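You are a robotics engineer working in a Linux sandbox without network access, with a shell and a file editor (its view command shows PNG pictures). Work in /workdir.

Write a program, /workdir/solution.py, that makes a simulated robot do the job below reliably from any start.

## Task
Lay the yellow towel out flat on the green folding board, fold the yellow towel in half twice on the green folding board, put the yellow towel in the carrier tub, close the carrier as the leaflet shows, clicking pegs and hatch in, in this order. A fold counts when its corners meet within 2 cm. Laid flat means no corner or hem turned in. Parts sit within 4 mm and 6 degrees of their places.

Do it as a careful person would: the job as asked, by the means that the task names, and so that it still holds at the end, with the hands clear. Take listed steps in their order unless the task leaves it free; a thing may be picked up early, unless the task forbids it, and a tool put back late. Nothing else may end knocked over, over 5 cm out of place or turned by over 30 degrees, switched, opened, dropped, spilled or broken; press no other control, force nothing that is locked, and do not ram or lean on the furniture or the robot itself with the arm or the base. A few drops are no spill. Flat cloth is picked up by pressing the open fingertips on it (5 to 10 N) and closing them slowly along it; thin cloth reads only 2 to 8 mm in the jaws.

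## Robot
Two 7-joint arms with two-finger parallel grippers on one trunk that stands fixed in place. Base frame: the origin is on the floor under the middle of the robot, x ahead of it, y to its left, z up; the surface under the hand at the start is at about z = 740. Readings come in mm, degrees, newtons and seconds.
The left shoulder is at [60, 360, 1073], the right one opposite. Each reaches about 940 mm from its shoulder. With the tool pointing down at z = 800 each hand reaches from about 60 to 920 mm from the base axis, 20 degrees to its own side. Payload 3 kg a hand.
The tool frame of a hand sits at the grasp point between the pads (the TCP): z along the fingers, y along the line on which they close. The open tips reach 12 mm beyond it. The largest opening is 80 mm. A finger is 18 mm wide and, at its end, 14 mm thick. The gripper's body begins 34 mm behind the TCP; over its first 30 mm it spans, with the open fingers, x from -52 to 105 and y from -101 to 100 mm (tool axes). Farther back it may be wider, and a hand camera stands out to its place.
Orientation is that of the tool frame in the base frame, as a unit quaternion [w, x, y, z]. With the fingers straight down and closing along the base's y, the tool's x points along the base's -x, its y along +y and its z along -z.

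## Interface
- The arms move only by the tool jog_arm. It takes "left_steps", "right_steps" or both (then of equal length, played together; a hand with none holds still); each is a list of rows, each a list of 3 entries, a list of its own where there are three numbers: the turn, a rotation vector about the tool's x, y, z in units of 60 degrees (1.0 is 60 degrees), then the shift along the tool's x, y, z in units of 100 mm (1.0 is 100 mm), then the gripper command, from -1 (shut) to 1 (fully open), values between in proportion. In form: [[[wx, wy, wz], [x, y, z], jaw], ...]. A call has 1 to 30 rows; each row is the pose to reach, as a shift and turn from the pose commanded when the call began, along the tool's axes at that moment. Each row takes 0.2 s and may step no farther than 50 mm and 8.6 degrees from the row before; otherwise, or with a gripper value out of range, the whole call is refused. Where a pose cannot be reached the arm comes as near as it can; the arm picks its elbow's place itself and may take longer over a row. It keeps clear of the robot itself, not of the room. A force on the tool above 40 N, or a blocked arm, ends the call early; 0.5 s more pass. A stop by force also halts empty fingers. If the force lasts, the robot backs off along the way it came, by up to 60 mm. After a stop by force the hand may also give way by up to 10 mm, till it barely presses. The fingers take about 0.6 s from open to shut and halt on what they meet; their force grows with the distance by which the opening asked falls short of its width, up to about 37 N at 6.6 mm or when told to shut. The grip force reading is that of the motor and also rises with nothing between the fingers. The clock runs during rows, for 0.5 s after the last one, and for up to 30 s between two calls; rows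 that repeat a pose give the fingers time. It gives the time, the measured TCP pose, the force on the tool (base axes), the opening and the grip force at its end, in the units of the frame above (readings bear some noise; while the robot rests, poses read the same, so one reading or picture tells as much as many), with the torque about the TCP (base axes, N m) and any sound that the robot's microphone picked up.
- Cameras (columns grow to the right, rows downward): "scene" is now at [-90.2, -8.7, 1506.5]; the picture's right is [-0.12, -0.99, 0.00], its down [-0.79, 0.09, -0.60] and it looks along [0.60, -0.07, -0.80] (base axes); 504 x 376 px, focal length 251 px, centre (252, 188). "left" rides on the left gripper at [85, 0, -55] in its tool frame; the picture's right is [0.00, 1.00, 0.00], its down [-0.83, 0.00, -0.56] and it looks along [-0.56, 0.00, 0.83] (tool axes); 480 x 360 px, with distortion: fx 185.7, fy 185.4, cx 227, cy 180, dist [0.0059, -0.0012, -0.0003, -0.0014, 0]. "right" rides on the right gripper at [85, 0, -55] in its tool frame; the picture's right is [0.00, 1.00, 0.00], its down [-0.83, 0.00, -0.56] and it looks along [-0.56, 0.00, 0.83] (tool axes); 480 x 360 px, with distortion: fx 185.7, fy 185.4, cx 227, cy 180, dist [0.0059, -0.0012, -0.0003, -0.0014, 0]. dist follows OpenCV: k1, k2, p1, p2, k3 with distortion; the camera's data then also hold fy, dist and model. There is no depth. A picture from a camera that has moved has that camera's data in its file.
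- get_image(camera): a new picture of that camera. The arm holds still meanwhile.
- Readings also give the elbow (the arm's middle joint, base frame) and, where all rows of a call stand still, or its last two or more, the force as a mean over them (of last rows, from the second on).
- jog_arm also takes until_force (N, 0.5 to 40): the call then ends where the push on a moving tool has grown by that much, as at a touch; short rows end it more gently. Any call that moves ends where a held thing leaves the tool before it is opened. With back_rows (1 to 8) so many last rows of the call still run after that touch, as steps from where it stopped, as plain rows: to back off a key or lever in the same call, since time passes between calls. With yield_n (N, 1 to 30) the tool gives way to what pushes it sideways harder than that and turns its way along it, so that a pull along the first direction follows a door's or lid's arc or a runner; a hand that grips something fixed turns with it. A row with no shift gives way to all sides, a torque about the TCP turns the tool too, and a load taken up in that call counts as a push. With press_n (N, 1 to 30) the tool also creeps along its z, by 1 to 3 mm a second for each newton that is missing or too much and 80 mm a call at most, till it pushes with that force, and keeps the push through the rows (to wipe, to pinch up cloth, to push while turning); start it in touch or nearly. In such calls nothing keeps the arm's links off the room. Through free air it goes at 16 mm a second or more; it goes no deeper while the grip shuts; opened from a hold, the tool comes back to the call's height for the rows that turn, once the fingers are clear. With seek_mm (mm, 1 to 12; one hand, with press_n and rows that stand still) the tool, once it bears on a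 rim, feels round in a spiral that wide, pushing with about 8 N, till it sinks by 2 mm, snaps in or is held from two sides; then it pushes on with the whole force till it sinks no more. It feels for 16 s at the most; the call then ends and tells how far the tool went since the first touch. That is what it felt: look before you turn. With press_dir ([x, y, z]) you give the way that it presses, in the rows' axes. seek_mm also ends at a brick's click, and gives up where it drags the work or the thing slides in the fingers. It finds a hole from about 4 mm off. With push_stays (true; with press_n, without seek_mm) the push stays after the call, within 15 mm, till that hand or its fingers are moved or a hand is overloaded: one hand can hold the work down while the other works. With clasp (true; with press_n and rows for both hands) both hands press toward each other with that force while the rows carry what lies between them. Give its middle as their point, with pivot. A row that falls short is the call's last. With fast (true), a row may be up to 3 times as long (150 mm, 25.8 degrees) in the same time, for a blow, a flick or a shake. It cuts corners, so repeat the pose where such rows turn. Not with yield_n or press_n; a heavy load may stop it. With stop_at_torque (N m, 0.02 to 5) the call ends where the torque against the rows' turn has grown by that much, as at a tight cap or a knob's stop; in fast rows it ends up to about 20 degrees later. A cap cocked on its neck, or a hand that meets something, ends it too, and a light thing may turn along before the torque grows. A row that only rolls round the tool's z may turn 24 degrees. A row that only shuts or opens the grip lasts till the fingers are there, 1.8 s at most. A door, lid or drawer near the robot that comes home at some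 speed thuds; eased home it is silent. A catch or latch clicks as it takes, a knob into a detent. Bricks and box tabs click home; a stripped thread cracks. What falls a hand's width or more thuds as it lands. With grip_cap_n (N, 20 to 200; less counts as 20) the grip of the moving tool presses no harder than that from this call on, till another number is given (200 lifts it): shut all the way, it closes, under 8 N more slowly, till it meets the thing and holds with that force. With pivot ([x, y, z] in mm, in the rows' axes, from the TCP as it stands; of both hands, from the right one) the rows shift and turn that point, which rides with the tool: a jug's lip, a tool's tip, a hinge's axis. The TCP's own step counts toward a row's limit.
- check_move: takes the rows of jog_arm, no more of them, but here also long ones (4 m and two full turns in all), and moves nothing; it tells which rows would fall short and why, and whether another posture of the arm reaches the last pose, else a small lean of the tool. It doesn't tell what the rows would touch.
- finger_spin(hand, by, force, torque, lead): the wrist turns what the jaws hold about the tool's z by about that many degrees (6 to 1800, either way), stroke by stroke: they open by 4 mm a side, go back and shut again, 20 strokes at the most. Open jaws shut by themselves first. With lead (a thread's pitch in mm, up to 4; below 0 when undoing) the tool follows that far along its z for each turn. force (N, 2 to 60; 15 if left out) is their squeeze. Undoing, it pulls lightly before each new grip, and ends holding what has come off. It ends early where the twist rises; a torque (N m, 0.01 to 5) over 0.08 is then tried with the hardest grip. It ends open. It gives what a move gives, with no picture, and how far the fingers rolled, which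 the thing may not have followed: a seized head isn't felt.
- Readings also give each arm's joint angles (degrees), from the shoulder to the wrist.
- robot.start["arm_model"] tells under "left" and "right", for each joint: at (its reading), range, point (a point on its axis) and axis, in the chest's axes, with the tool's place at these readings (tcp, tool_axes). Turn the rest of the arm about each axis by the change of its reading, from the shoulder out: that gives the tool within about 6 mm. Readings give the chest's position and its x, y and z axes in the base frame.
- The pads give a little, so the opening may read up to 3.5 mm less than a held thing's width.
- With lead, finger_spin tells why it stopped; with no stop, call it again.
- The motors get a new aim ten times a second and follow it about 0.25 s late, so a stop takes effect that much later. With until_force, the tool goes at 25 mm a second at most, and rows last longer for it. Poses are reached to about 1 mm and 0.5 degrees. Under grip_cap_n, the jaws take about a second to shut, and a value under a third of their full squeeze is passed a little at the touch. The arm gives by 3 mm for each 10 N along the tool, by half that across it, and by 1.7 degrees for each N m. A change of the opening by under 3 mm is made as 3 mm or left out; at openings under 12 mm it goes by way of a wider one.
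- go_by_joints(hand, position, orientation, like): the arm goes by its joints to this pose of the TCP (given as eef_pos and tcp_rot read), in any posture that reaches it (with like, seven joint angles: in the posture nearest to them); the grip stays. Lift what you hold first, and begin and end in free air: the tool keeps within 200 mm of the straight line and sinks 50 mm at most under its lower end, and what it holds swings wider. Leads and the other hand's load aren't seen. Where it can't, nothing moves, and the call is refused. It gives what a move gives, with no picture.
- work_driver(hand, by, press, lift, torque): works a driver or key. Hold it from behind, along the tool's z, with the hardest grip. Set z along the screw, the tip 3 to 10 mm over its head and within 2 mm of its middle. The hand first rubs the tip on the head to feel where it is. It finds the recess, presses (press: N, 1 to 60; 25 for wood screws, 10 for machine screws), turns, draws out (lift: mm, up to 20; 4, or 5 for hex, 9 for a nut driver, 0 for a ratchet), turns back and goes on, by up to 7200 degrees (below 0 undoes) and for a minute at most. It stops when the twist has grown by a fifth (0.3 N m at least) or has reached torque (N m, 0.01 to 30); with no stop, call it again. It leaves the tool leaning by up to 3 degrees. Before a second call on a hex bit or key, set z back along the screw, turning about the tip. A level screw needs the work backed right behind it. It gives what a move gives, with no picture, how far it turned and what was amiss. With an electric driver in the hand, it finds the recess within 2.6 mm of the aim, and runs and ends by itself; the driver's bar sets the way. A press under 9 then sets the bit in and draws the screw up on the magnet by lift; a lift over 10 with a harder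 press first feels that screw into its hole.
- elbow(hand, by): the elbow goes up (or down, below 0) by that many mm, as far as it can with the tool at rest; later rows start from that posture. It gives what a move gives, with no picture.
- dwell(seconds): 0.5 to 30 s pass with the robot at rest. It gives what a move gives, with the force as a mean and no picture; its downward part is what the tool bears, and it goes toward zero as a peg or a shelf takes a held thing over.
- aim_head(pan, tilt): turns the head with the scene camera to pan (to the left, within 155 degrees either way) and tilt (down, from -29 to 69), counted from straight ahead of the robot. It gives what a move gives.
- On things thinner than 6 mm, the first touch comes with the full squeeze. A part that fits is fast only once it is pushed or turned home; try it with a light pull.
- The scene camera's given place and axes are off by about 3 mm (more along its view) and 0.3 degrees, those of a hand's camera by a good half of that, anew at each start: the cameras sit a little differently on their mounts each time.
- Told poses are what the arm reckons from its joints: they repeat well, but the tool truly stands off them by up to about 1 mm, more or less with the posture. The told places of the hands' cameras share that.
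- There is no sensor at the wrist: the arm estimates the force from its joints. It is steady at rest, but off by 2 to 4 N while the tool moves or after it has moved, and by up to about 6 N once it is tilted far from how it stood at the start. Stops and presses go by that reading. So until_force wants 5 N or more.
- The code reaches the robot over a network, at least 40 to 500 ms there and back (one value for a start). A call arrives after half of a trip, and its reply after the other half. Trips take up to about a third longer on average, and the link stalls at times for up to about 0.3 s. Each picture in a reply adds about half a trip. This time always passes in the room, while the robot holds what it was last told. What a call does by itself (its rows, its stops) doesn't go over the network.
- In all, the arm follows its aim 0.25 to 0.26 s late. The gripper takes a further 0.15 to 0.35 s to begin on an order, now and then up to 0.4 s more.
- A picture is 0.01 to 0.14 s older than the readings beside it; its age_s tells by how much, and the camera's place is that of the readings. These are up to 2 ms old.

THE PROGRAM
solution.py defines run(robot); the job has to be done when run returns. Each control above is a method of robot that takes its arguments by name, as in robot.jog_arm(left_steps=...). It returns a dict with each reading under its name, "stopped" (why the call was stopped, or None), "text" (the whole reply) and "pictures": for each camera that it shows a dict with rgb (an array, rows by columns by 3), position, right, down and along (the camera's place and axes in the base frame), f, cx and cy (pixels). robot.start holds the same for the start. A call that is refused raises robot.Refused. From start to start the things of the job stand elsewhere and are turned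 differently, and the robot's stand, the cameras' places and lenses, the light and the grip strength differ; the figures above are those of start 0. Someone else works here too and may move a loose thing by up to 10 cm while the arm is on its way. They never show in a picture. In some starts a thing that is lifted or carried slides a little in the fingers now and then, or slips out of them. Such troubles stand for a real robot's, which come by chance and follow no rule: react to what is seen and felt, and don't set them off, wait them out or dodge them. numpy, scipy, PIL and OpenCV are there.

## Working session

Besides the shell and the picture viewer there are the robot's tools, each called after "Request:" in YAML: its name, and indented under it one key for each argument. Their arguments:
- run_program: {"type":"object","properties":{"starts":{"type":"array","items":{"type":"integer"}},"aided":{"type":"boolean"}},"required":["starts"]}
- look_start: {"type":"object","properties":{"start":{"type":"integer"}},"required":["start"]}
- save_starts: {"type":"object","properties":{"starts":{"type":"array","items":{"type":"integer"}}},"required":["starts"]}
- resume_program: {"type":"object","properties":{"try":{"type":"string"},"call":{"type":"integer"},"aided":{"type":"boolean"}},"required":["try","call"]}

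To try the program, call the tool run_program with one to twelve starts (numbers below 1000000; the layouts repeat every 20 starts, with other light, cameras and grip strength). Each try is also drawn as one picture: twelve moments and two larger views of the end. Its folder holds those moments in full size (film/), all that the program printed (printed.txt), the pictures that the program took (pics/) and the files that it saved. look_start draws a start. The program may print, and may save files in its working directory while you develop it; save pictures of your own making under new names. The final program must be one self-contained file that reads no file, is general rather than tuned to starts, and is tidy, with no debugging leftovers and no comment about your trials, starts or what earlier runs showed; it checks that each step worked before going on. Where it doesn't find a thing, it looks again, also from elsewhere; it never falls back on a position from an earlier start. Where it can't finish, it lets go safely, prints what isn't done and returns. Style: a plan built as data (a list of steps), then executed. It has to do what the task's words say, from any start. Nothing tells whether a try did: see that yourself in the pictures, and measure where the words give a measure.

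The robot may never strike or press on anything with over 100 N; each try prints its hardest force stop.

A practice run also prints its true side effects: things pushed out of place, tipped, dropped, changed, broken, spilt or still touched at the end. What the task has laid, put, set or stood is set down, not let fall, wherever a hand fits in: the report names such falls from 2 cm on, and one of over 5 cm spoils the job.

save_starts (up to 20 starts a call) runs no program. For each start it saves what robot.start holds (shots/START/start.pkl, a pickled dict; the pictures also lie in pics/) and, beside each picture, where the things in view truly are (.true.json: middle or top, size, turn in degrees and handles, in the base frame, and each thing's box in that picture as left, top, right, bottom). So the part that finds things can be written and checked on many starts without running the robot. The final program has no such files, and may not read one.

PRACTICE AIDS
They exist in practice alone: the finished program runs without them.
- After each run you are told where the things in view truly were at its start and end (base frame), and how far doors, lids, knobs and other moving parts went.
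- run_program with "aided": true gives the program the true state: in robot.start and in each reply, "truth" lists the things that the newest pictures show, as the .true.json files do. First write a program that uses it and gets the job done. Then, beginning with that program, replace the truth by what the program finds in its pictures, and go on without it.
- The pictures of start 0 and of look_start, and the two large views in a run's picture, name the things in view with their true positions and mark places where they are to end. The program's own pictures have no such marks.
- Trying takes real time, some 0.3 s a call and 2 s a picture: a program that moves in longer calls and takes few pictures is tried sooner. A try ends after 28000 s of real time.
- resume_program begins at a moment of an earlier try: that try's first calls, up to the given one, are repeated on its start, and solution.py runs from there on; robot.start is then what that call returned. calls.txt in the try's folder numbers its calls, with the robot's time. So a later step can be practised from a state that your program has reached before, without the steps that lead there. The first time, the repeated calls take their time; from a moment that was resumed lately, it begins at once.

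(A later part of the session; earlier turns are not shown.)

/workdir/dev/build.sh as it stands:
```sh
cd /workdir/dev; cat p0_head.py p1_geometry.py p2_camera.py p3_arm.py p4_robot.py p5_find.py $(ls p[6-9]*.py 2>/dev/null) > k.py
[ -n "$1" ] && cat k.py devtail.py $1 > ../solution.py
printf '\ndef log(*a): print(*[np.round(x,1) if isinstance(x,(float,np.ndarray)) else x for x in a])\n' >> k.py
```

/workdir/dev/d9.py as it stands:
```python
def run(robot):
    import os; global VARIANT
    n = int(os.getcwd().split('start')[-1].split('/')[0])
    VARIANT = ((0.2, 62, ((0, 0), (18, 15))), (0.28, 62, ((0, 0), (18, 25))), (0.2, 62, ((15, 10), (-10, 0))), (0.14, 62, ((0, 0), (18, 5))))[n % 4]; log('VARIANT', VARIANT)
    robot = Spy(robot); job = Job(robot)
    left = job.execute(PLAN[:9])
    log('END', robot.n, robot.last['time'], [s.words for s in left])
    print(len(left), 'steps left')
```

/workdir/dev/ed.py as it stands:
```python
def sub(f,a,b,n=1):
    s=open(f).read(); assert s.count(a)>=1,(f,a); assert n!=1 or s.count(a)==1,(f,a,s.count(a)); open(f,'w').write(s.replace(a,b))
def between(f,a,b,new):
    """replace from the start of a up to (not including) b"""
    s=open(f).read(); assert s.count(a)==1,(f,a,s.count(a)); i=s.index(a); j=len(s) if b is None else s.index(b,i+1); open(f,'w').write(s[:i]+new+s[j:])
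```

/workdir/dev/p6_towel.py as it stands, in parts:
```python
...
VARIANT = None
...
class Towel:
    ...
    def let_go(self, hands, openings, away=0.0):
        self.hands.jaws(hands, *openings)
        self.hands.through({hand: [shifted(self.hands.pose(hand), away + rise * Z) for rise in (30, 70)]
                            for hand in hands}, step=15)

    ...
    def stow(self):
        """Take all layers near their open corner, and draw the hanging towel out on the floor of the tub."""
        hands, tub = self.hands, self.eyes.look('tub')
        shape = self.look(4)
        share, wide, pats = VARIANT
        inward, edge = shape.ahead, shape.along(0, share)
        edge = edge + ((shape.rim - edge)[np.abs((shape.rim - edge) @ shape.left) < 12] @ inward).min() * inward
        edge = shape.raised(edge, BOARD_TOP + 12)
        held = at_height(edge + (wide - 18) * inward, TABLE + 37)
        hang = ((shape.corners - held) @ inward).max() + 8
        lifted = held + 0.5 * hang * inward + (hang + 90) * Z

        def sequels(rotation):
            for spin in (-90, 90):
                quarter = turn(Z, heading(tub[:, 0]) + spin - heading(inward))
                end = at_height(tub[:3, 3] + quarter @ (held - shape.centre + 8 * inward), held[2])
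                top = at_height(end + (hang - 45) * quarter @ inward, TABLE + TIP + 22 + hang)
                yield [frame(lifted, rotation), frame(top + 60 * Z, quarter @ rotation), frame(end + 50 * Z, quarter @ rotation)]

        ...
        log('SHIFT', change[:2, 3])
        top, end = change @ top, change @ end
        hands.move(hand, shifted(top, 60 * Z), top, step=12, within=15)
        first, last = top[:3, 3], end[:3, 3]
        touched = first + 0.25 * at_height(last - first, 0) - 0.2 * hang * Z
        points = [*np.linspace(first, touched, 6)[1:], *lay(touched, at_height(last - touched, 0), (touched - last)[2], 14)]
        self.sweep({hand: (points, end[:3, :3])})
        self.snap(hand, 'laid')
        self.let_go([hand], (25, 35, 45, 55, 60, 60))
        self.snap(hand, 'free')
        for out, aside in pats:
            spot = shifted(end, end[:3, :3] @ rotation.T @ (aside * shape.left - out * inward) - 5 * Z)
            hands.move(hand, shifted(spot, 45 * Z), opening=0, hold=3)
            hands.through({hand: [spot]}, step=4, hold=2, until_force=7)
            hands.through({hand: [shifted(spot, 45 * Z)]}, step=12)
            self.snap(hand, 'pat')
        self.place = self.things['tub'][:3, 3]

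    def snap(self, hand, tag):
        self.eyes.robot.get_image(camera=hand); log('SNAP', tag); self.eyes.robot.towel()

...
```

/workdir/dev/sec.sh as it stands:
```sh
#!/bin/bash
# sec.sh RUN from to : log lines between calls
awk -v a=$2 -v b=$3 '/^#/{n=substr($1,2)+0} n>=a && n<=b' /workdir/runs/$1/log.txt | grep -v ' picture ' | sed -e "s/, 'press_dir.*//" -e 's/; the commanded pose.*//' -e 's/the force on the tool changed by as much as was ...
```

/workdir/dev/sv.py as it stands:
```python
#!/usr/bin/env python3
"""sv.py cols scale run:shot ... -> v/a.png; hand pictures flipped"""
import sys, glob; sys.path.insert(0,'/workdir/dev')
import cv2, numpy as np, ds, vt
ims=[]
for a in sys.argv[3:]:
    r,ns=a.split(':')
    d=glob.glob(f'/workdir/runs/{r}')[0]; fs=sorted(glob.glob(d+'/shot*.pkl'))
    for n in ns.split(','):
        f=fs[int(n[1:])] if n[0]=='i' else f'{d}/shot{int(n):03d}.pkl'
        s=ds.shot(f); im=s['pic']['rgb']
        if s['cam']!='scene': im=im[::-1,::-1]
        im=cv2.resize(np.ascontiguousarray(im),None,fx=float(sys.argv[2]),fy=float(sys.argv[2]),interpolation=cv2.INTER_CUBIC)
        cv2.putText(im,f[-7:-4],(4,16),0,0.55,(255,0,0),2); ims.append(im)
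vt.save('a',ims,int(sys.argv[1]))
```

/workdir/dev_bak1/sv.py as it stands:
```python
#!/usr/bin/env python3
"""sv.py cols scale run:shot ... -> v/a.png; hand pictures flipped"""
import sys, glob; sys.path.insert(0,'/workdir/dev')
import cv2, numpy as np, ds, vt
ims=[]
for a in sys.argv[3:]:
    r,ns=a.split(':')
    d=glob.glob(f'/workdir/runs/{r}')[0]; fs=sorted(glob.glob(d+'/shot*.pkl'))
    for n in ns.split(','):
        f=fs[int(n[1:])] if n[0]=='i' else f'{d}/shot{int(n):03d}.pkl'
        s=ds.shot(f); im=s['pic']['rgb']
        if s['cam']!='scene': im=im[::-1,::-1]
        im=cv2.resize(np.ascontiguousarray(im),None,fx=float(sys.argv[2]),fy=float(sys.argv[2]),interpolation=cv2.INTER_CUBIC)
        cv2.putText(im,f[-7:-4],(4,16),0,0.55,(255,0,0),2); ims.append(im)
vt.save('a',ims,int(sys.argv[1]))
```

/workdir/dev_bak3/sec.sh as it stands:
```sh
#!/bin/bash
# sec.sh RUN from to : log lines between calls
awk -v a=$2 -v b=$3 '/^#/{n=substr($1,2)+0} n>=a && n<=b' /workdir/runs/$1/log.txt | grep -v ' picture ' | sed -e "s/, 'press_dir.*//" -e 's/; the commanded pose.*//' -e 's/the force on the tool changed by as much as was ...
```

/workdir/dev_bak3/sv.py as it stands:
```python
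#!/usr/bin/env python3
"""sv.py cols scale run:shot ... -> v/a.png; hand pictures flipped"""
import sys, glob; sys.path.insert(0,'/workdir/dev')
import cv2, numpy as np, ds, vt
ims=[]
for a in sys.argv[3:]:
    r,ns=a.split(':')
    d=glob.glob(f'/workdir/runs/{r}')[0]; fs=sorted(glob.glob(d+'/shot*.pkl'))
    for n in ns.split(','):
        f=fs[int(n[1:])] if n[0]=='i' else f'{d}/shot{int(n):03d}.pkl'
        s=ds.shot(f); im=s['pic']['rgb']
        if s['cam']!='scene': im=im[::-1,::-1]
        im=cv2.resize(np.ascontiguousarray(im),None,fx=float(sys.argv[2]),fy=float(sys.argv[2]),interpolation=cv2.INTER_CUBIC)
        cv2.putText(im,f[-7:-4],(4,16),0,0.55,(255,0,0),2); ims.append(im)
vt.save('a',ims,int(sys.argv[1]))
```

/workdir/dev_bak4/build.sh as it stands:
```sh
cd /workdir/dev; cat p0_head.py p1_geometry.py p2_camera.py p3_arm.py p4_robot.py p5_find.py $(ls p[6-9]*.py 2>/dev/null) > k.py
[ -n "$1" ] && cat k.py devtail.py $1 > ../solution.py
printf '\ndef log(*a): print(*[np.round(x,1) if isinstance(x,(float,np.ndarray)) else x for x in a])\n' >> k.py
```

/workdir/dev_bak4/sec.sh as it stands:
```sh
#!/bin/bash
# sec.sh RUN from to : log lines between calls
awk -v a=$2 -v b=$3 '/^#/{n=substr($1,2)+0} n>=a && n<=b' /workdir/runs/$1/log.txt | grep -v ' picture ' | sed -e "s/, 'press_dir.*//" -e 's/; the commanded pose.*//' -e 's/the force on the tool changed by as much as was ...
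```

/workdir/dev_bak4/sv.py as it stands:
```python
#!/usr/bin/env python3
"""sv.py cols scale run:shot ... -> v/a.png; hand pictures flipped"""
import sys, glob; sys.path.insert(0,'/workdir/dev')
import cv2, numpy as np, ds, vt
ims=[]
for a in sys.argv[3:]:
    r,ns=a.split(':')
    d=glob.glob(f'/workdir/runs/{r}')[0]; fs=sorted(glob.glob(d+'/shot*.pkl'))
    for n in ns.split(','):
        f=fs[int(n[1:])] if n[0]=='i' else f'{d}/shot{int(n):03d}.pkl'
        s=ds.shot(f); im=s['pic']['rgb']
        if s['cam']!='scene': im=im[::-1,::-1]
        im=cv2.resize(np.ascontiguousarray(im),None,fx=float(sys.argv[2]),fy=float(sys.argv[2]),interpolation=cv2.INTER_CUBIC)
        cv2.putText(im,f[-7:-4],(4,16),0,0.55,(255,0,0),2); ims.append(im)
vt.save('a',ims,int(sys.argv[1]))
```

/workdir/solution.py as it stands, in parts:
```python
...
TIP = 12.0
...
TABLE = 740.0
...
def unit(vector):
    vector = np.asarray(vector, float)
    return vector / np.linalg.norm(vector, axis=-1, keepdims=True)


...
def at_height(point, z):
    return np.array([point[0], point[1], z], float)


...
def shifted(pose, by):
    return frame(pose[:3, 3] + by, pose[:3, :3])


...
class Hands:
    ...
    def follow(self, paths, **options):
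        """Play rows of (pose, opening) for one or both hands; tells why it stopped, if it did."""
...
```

View /workdir/v/a.png

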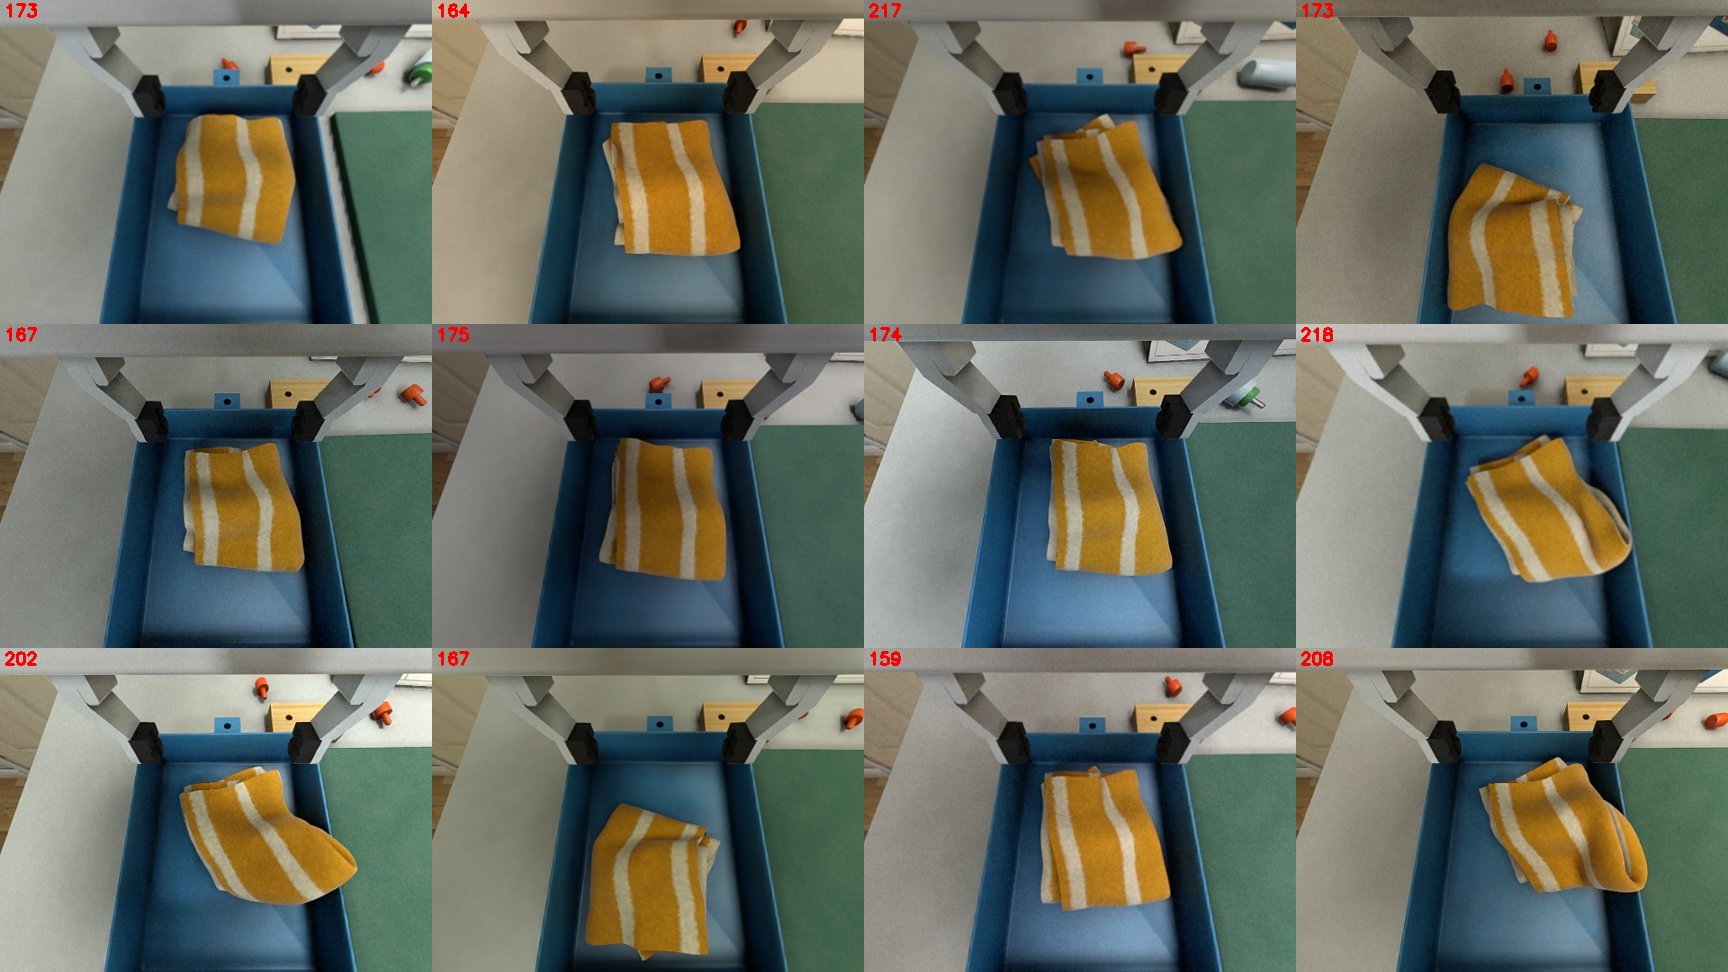

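```bash
cd /workdir/dev; for r in 034 036 037 038 039; do for d in /workdir/runs/${r}_start*; do echo "$(basename $d) $(grep -m1 VARIANT $d/log.txt) | $(awk '/^== put/{p=1} p' $d/log.txt | grep -E "TRUE4" | sed 's/.*GAP //' | head -6 | tr '\n' ' ') | $(awk '/^== put/{p=1} p' $d/log.txt | grep -m1 STOW | cut -c1-12) $(awk '/^== put/{p=1} p' $d/log.txt | grep -m1 STOW | awk '{print $NF}')"; done; done; ./sec.sh 041_start66 150 165 200 | grep -B4 -A4 "passed its limit"
```

```text
034_start40  | 14.2 13.0 18.0  | STOW [-0.5,0 [0.,0.,-100.]
034_start41  | 15.3 19.2 24.7  | STOW [-0.5,0 [0.,0.,-100.]
034_start42  | 12.0 16.0 21.4  | STOW [-0.6,0 [0.,0.,-100.]
034_start43  | 8.9 14.3 17.5  | STOW [-0.5,0 [0.,0.,-100.]
034_start45  | 7.2 49.2  | STOW [-0.6,0 [0.,0.,-100.]
034_start46  | 13.0 16.4 18.6  | STOW [-0.5,0 [0.,0.,-100.]
034_start47  | 15.8 26.9 23.4  | STOW [-0.5,0 [0.,0.,-100.]
034_start48  | 18.0 11.4 22.5  | STOW [-0.6,0 [0.,0.,-100.]
034_start49  | 14.4 14.2 28.8  | STOW [-0.5,0 [-11.5,13.,-98.5]
034_start50  | 9.8 9.4 20.6  | STOW [-0.5,0 [0.,0.,-100.]
034_start51  | 13.3 10.6 29.3  | STOW [-0.5,0 [0.,0.,-100.]
034_start64  | 12.8 9.4 20.4  | STOW [-0.5,0 [0.,0.,-100.]
036_start40 VARIANT (24, 6) /workdir/runs/036_start40 | 14.3 23.4 12.4  | STOW [-0.5,0 [0.,0.,-100.]
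036_start41 VARIANT (32, 6) /workdir/runs/036_start41 | 11.2 17.1 24.2  | STOW [-0.5,0 [0.,0.,-100.]
036_start42 VARIANT (28, 6) /workdir/runs/036_start42 | 12.2 14.4 15.1  | STOW [-0.5,0 [0.,0.,-100.]
036_start43 VARIANT (24, 6) /workdir/runs/036_start43 | 20.1 27.0 20.2  | STOW [-0.7,0 [0.,0.,-100.]
036_start44 VARIANT (32, 6) /workdir/runs/036_start44 | 15.8  | STOW [-0.6,0 [0.,0.,-100.]
036_start45 VARIANT (28, 6) /workdir/runs/036_start45 | 11.2 10.0 25.2  | STOW [-0.6,0 [0.,0.,-100.]
036_start52  |  |  
036_start53 VARIANT (32, 6) /workdir/runs/036_start53 | 23.3 22.7 37.1  | STOW [-0.7,0 [0.,0.,-100.]
036_start54 VARIANT (28, 6) /workdir/runs/036_start54 | 14.3 19.7 17.1  | STOW [-0.5,0 [0.,0.,-100.]
037_start40  | 16.5 16.3  | STOW [-0.5,0 [0.,0.,-100.]
037_start42  | 14.1  | STOW [-0.6,0 [0.,0.,-100.]
037_start45  | 12.0  | STOW [-0.6,0 [0.,0.,-100.]
037_start47  | 15.1  | STOW [-0.4,0 [0.,0.,-100.]
037_start48  | 13.3 15.0 32.2  | STOW [-0.5,0 [0.,0.,-100.]
037_start49  | 15.3 43.6  | STOW [-0.5,0 [-11.2,13.3,-98.5]
037_start52  | 13.0 40.3 24.2  | STOW [-0.6,0 [0.,0.,-100.]
037_start53  | 15.1 16.0  | STOW [-0.5,0 [0.,0.,-100.]
037_start55  | 13.0  | STOW [-0.5,0 [0.,0.,-100.]
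037_start56  | 14.0 24.8 27.5  | STOW [-0.5,0 [0.,0.,-100.]
037_start57  | 17.3 47.7 48.7  | STOW [-0.5,0 [0.,0.,-100.]
037_start58  | 11.4 39.4 28.6  | STOW [-0.5,0 [0.,0.,-100.]
038_start40 VARIANT 54.0 | 16.2 15.8 47.4 54.6 66.6 68.4  | STOW 153.1 [ [13.9,-0.6,-99.]
038_start42 VARIANT 62.0 | 21.1 21.2 42.6 34.7 23.4 24.1  | STOW 147.3 [ [0.,0.,-100.]
038_start45 VARIANT 62.0 | 19.0 19.0 59.1 59.2 43.2 46.0  | STOW 148.9 [ [0.,0.,-100.]
038_start47 VARIANT 70.0 | 19.8 22.8 46.5 39.4 25.8 26.4  | STOW 141.9 [ [0.,0.,-100.]
038_start48 VARIANT 62.0 | 17.2 16.6 50.0 47.9 37.0 35.6  | STOW 150.5 [ [0.,0.,-100.]
038_start49 VARIANT 54.0 | 21.2 21.2 40.2 47.0 34.1 33.1  | STOW 151.9 [ [0.,0.,-100.]
038_start52 VARIANT 54.0 | 16.1 23.1 33.5 38.1 28.5 28.5  | STOW 161.8 [ [0.,0.,-100.]
038_start53 VARIANT 70.0 | 18.4 20.2 54.4 48.3 31.8 34.2  | STOW 142.0 [ [13.9,-0.2,-99.]
038_start55 VARIANT 54.0 | 17.5 24.0 43.9 44.4 22.2 21.6  | STOW 163.9 [ [0.,0.,-100.]
038_start56 VARIANT 70.0 | 17.1 17.2 47.8 35.9 23.7 23.7  | STOW 139.5 [ [0.,0.,-100.]
038_start57 VARIANT 62.0 | 16.3 16.5 39.3 41.2 39.8 38.9  | STOW 148.3 [ [13.9,-0.8,-99.]
038_start58 VARIANT 54.0 | 17.3 17.5 52.8 47.4 42.3 42.3  | STOW 156.3 [ [0.,0.,-100.]
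039_start40 VARIANT (0, 0.5, 62, 0) | 9.0 10.2 62.4 71.7 15.6  | STOW 96.1 [4 11.5
039_start41 VARIANT (2, 0.5, 62, 0) | 11.2 14.9 45.3 46.5 24.5 27.5  | STOW 101.7 [ 12.2
039_start42 VARIANT (0, 0.5, 78, 0) | 11.3 11.2 31.6 34.4 14.0 16.3  | STOW 82.9 [5 12.5
039_start43 VARIANT (2, 0.5, 78, 0) | 12.5 15.8 45.0 46.1 74.4 72.0  | STOW 82.0 [5 15.4
039_start44 VARIANT (0, 0.5, 62, 0) | 16.3 20.9 37.4  | STOW 98.1 [5 11.5
039_start45 VARIANT (2, 0.5, 62, 0) | 13.2 15.0 43.3 57.7 45.7 41.6  | STOW 101.2 [ 12.7
039_start46 VARIANT (0, 0.5, 78, 0) | 14.8 11.4 28.4 59.7 74.3 38.0  | STOW 81.4 [5 11.8
039_start47 VARIANT (2, 0.5, 78, 0) | 13.3 14.1 35.0 39.1 52.0 56.1  | STOW 83.5 [5 14.9
039_start48 VARIANT (0, 0.5, 62, 0) | 13.0 13.4 62.3 77.0  | STOW 99.6 [4 10.8
039_start49 VARIANT (2, 0.5, 62, 0) | 12.4 14.1 37.0 39.7 50.6 54.6  | STOW 94.7 [4 12.8
039_start50 VARIANT (0, 0.5, 78, 0) | 12.1 14.0 35.3 45.9 56.1 41.0  | STOW 80.1 [4 13.0
039_start51 VARIANT (2, 0.5, 78, 0) | 15.3 15.1 40.2 39.8 61.1 65.0  | STOW 84.7 [5 15.1
#150 t340 jog l [497.3,64.5,777.7] F [0,1,1] op 44.0 g 0 J [42,28,-10,136,-23,4,-41]  {'press_n': 7}
    | stopped in row 5 (left hand): the force on the tool passed its limit at 40 N (the readings are from after the stop)
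#151 t344 jog l [510.4,61.7,781.3] F [0,-1,8] op 12.2 g 38 J [55,31,-22,136,-25,-4,-35]  {'press_n': 7}
STOW 96.6 [596.4,189.2,870.6] [596.1,240.7,777.] left 12.2
SNAP shut
   TRUE4 BL [504,91,766] TL [-5,6,13] TR [-5,2,25] BR [1,-2,43] GAP 10.0
```

```bash
cd /workdir/dev; python3 sv.py 3 1.15 $(for s in 61 65 69; do for n in $(grep -B1 -E "SNAP (shut|laid|free)" /workdir/runs/041_start$s/log.txt | grep picture | sed 's/#//; s/ .*//'); do echo 041_start$s:$n; done; done)
```

```text
(no output)
```

View /workdir/v/a.png

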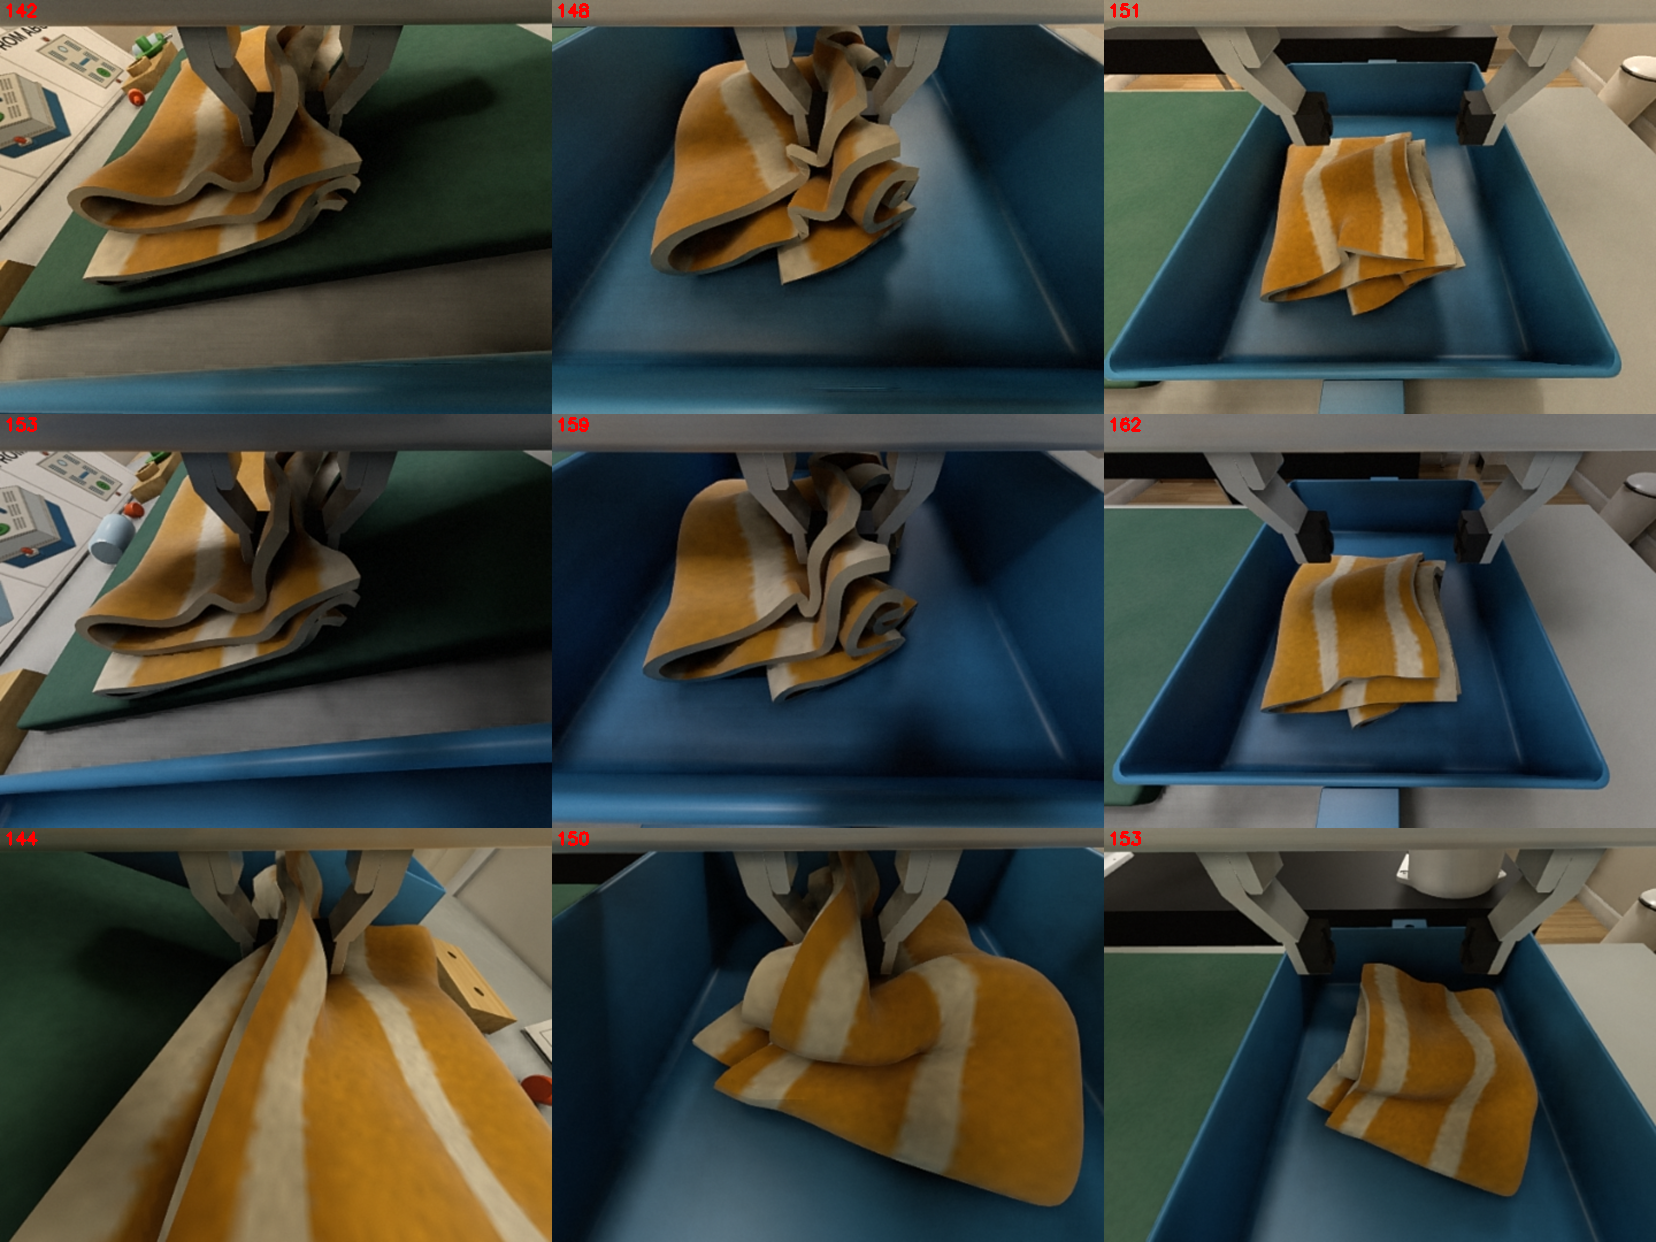

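```bash
cd /workdir/dev; python3 - <<'E'
from ed import *
sub('p6_towel.py', "share, wide, pats = VARIANT", "share, wide, before, beyond = VARIANT")
sub('p6_towel.py', '''                end = at_height(tub[:3, 3] + quarter @ (held - shape.centre + 8 * inward), held[2])
                top = at_height(end + (hang - 45) * quarter @ inward, TABLE + TIP + 22 + hang)
''', '''                middle = tub[:3, 3] + quarter @ shape.left * (shape.left @ (held - shape.centre) - 10)
                end = at_height(middle - beyond * quarter @ inward, held[2])
                top = at_height(middle + before * quarter @ inward, TABLE + TIP + 22 + hang)
''')
between('p6_towel.py', "        self.let_go([hand], (25, 35, 45, 55, 60, 60))", "        self.place = self.things['tub'][:3, 3]", '''        back = unit(at_height(first - last, 0))
        hands.follow({hand: [(shifted(end, back * (opening - 12) / 4), opening) for opening in (25, 35, 45, 50, 50, 50)]})
        self.let_go([hand], [50])
        self.snap(hand, 'free')
''')
E
sed -i 's/    VARIANT = .*/    VARIANT = ((0.3, 62, 55, 40), (0.3, 62, 55, 25), (0.36, 62, 55, 40), (0.25, 62, 75, 40))[n % 4]; log("VARIANT", VARIANT)/' d9.py
sh build.sh d9.py; python3 -c "import ast;ast.parse(open('../solution.py').read())"
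```

```text
(no output)
```

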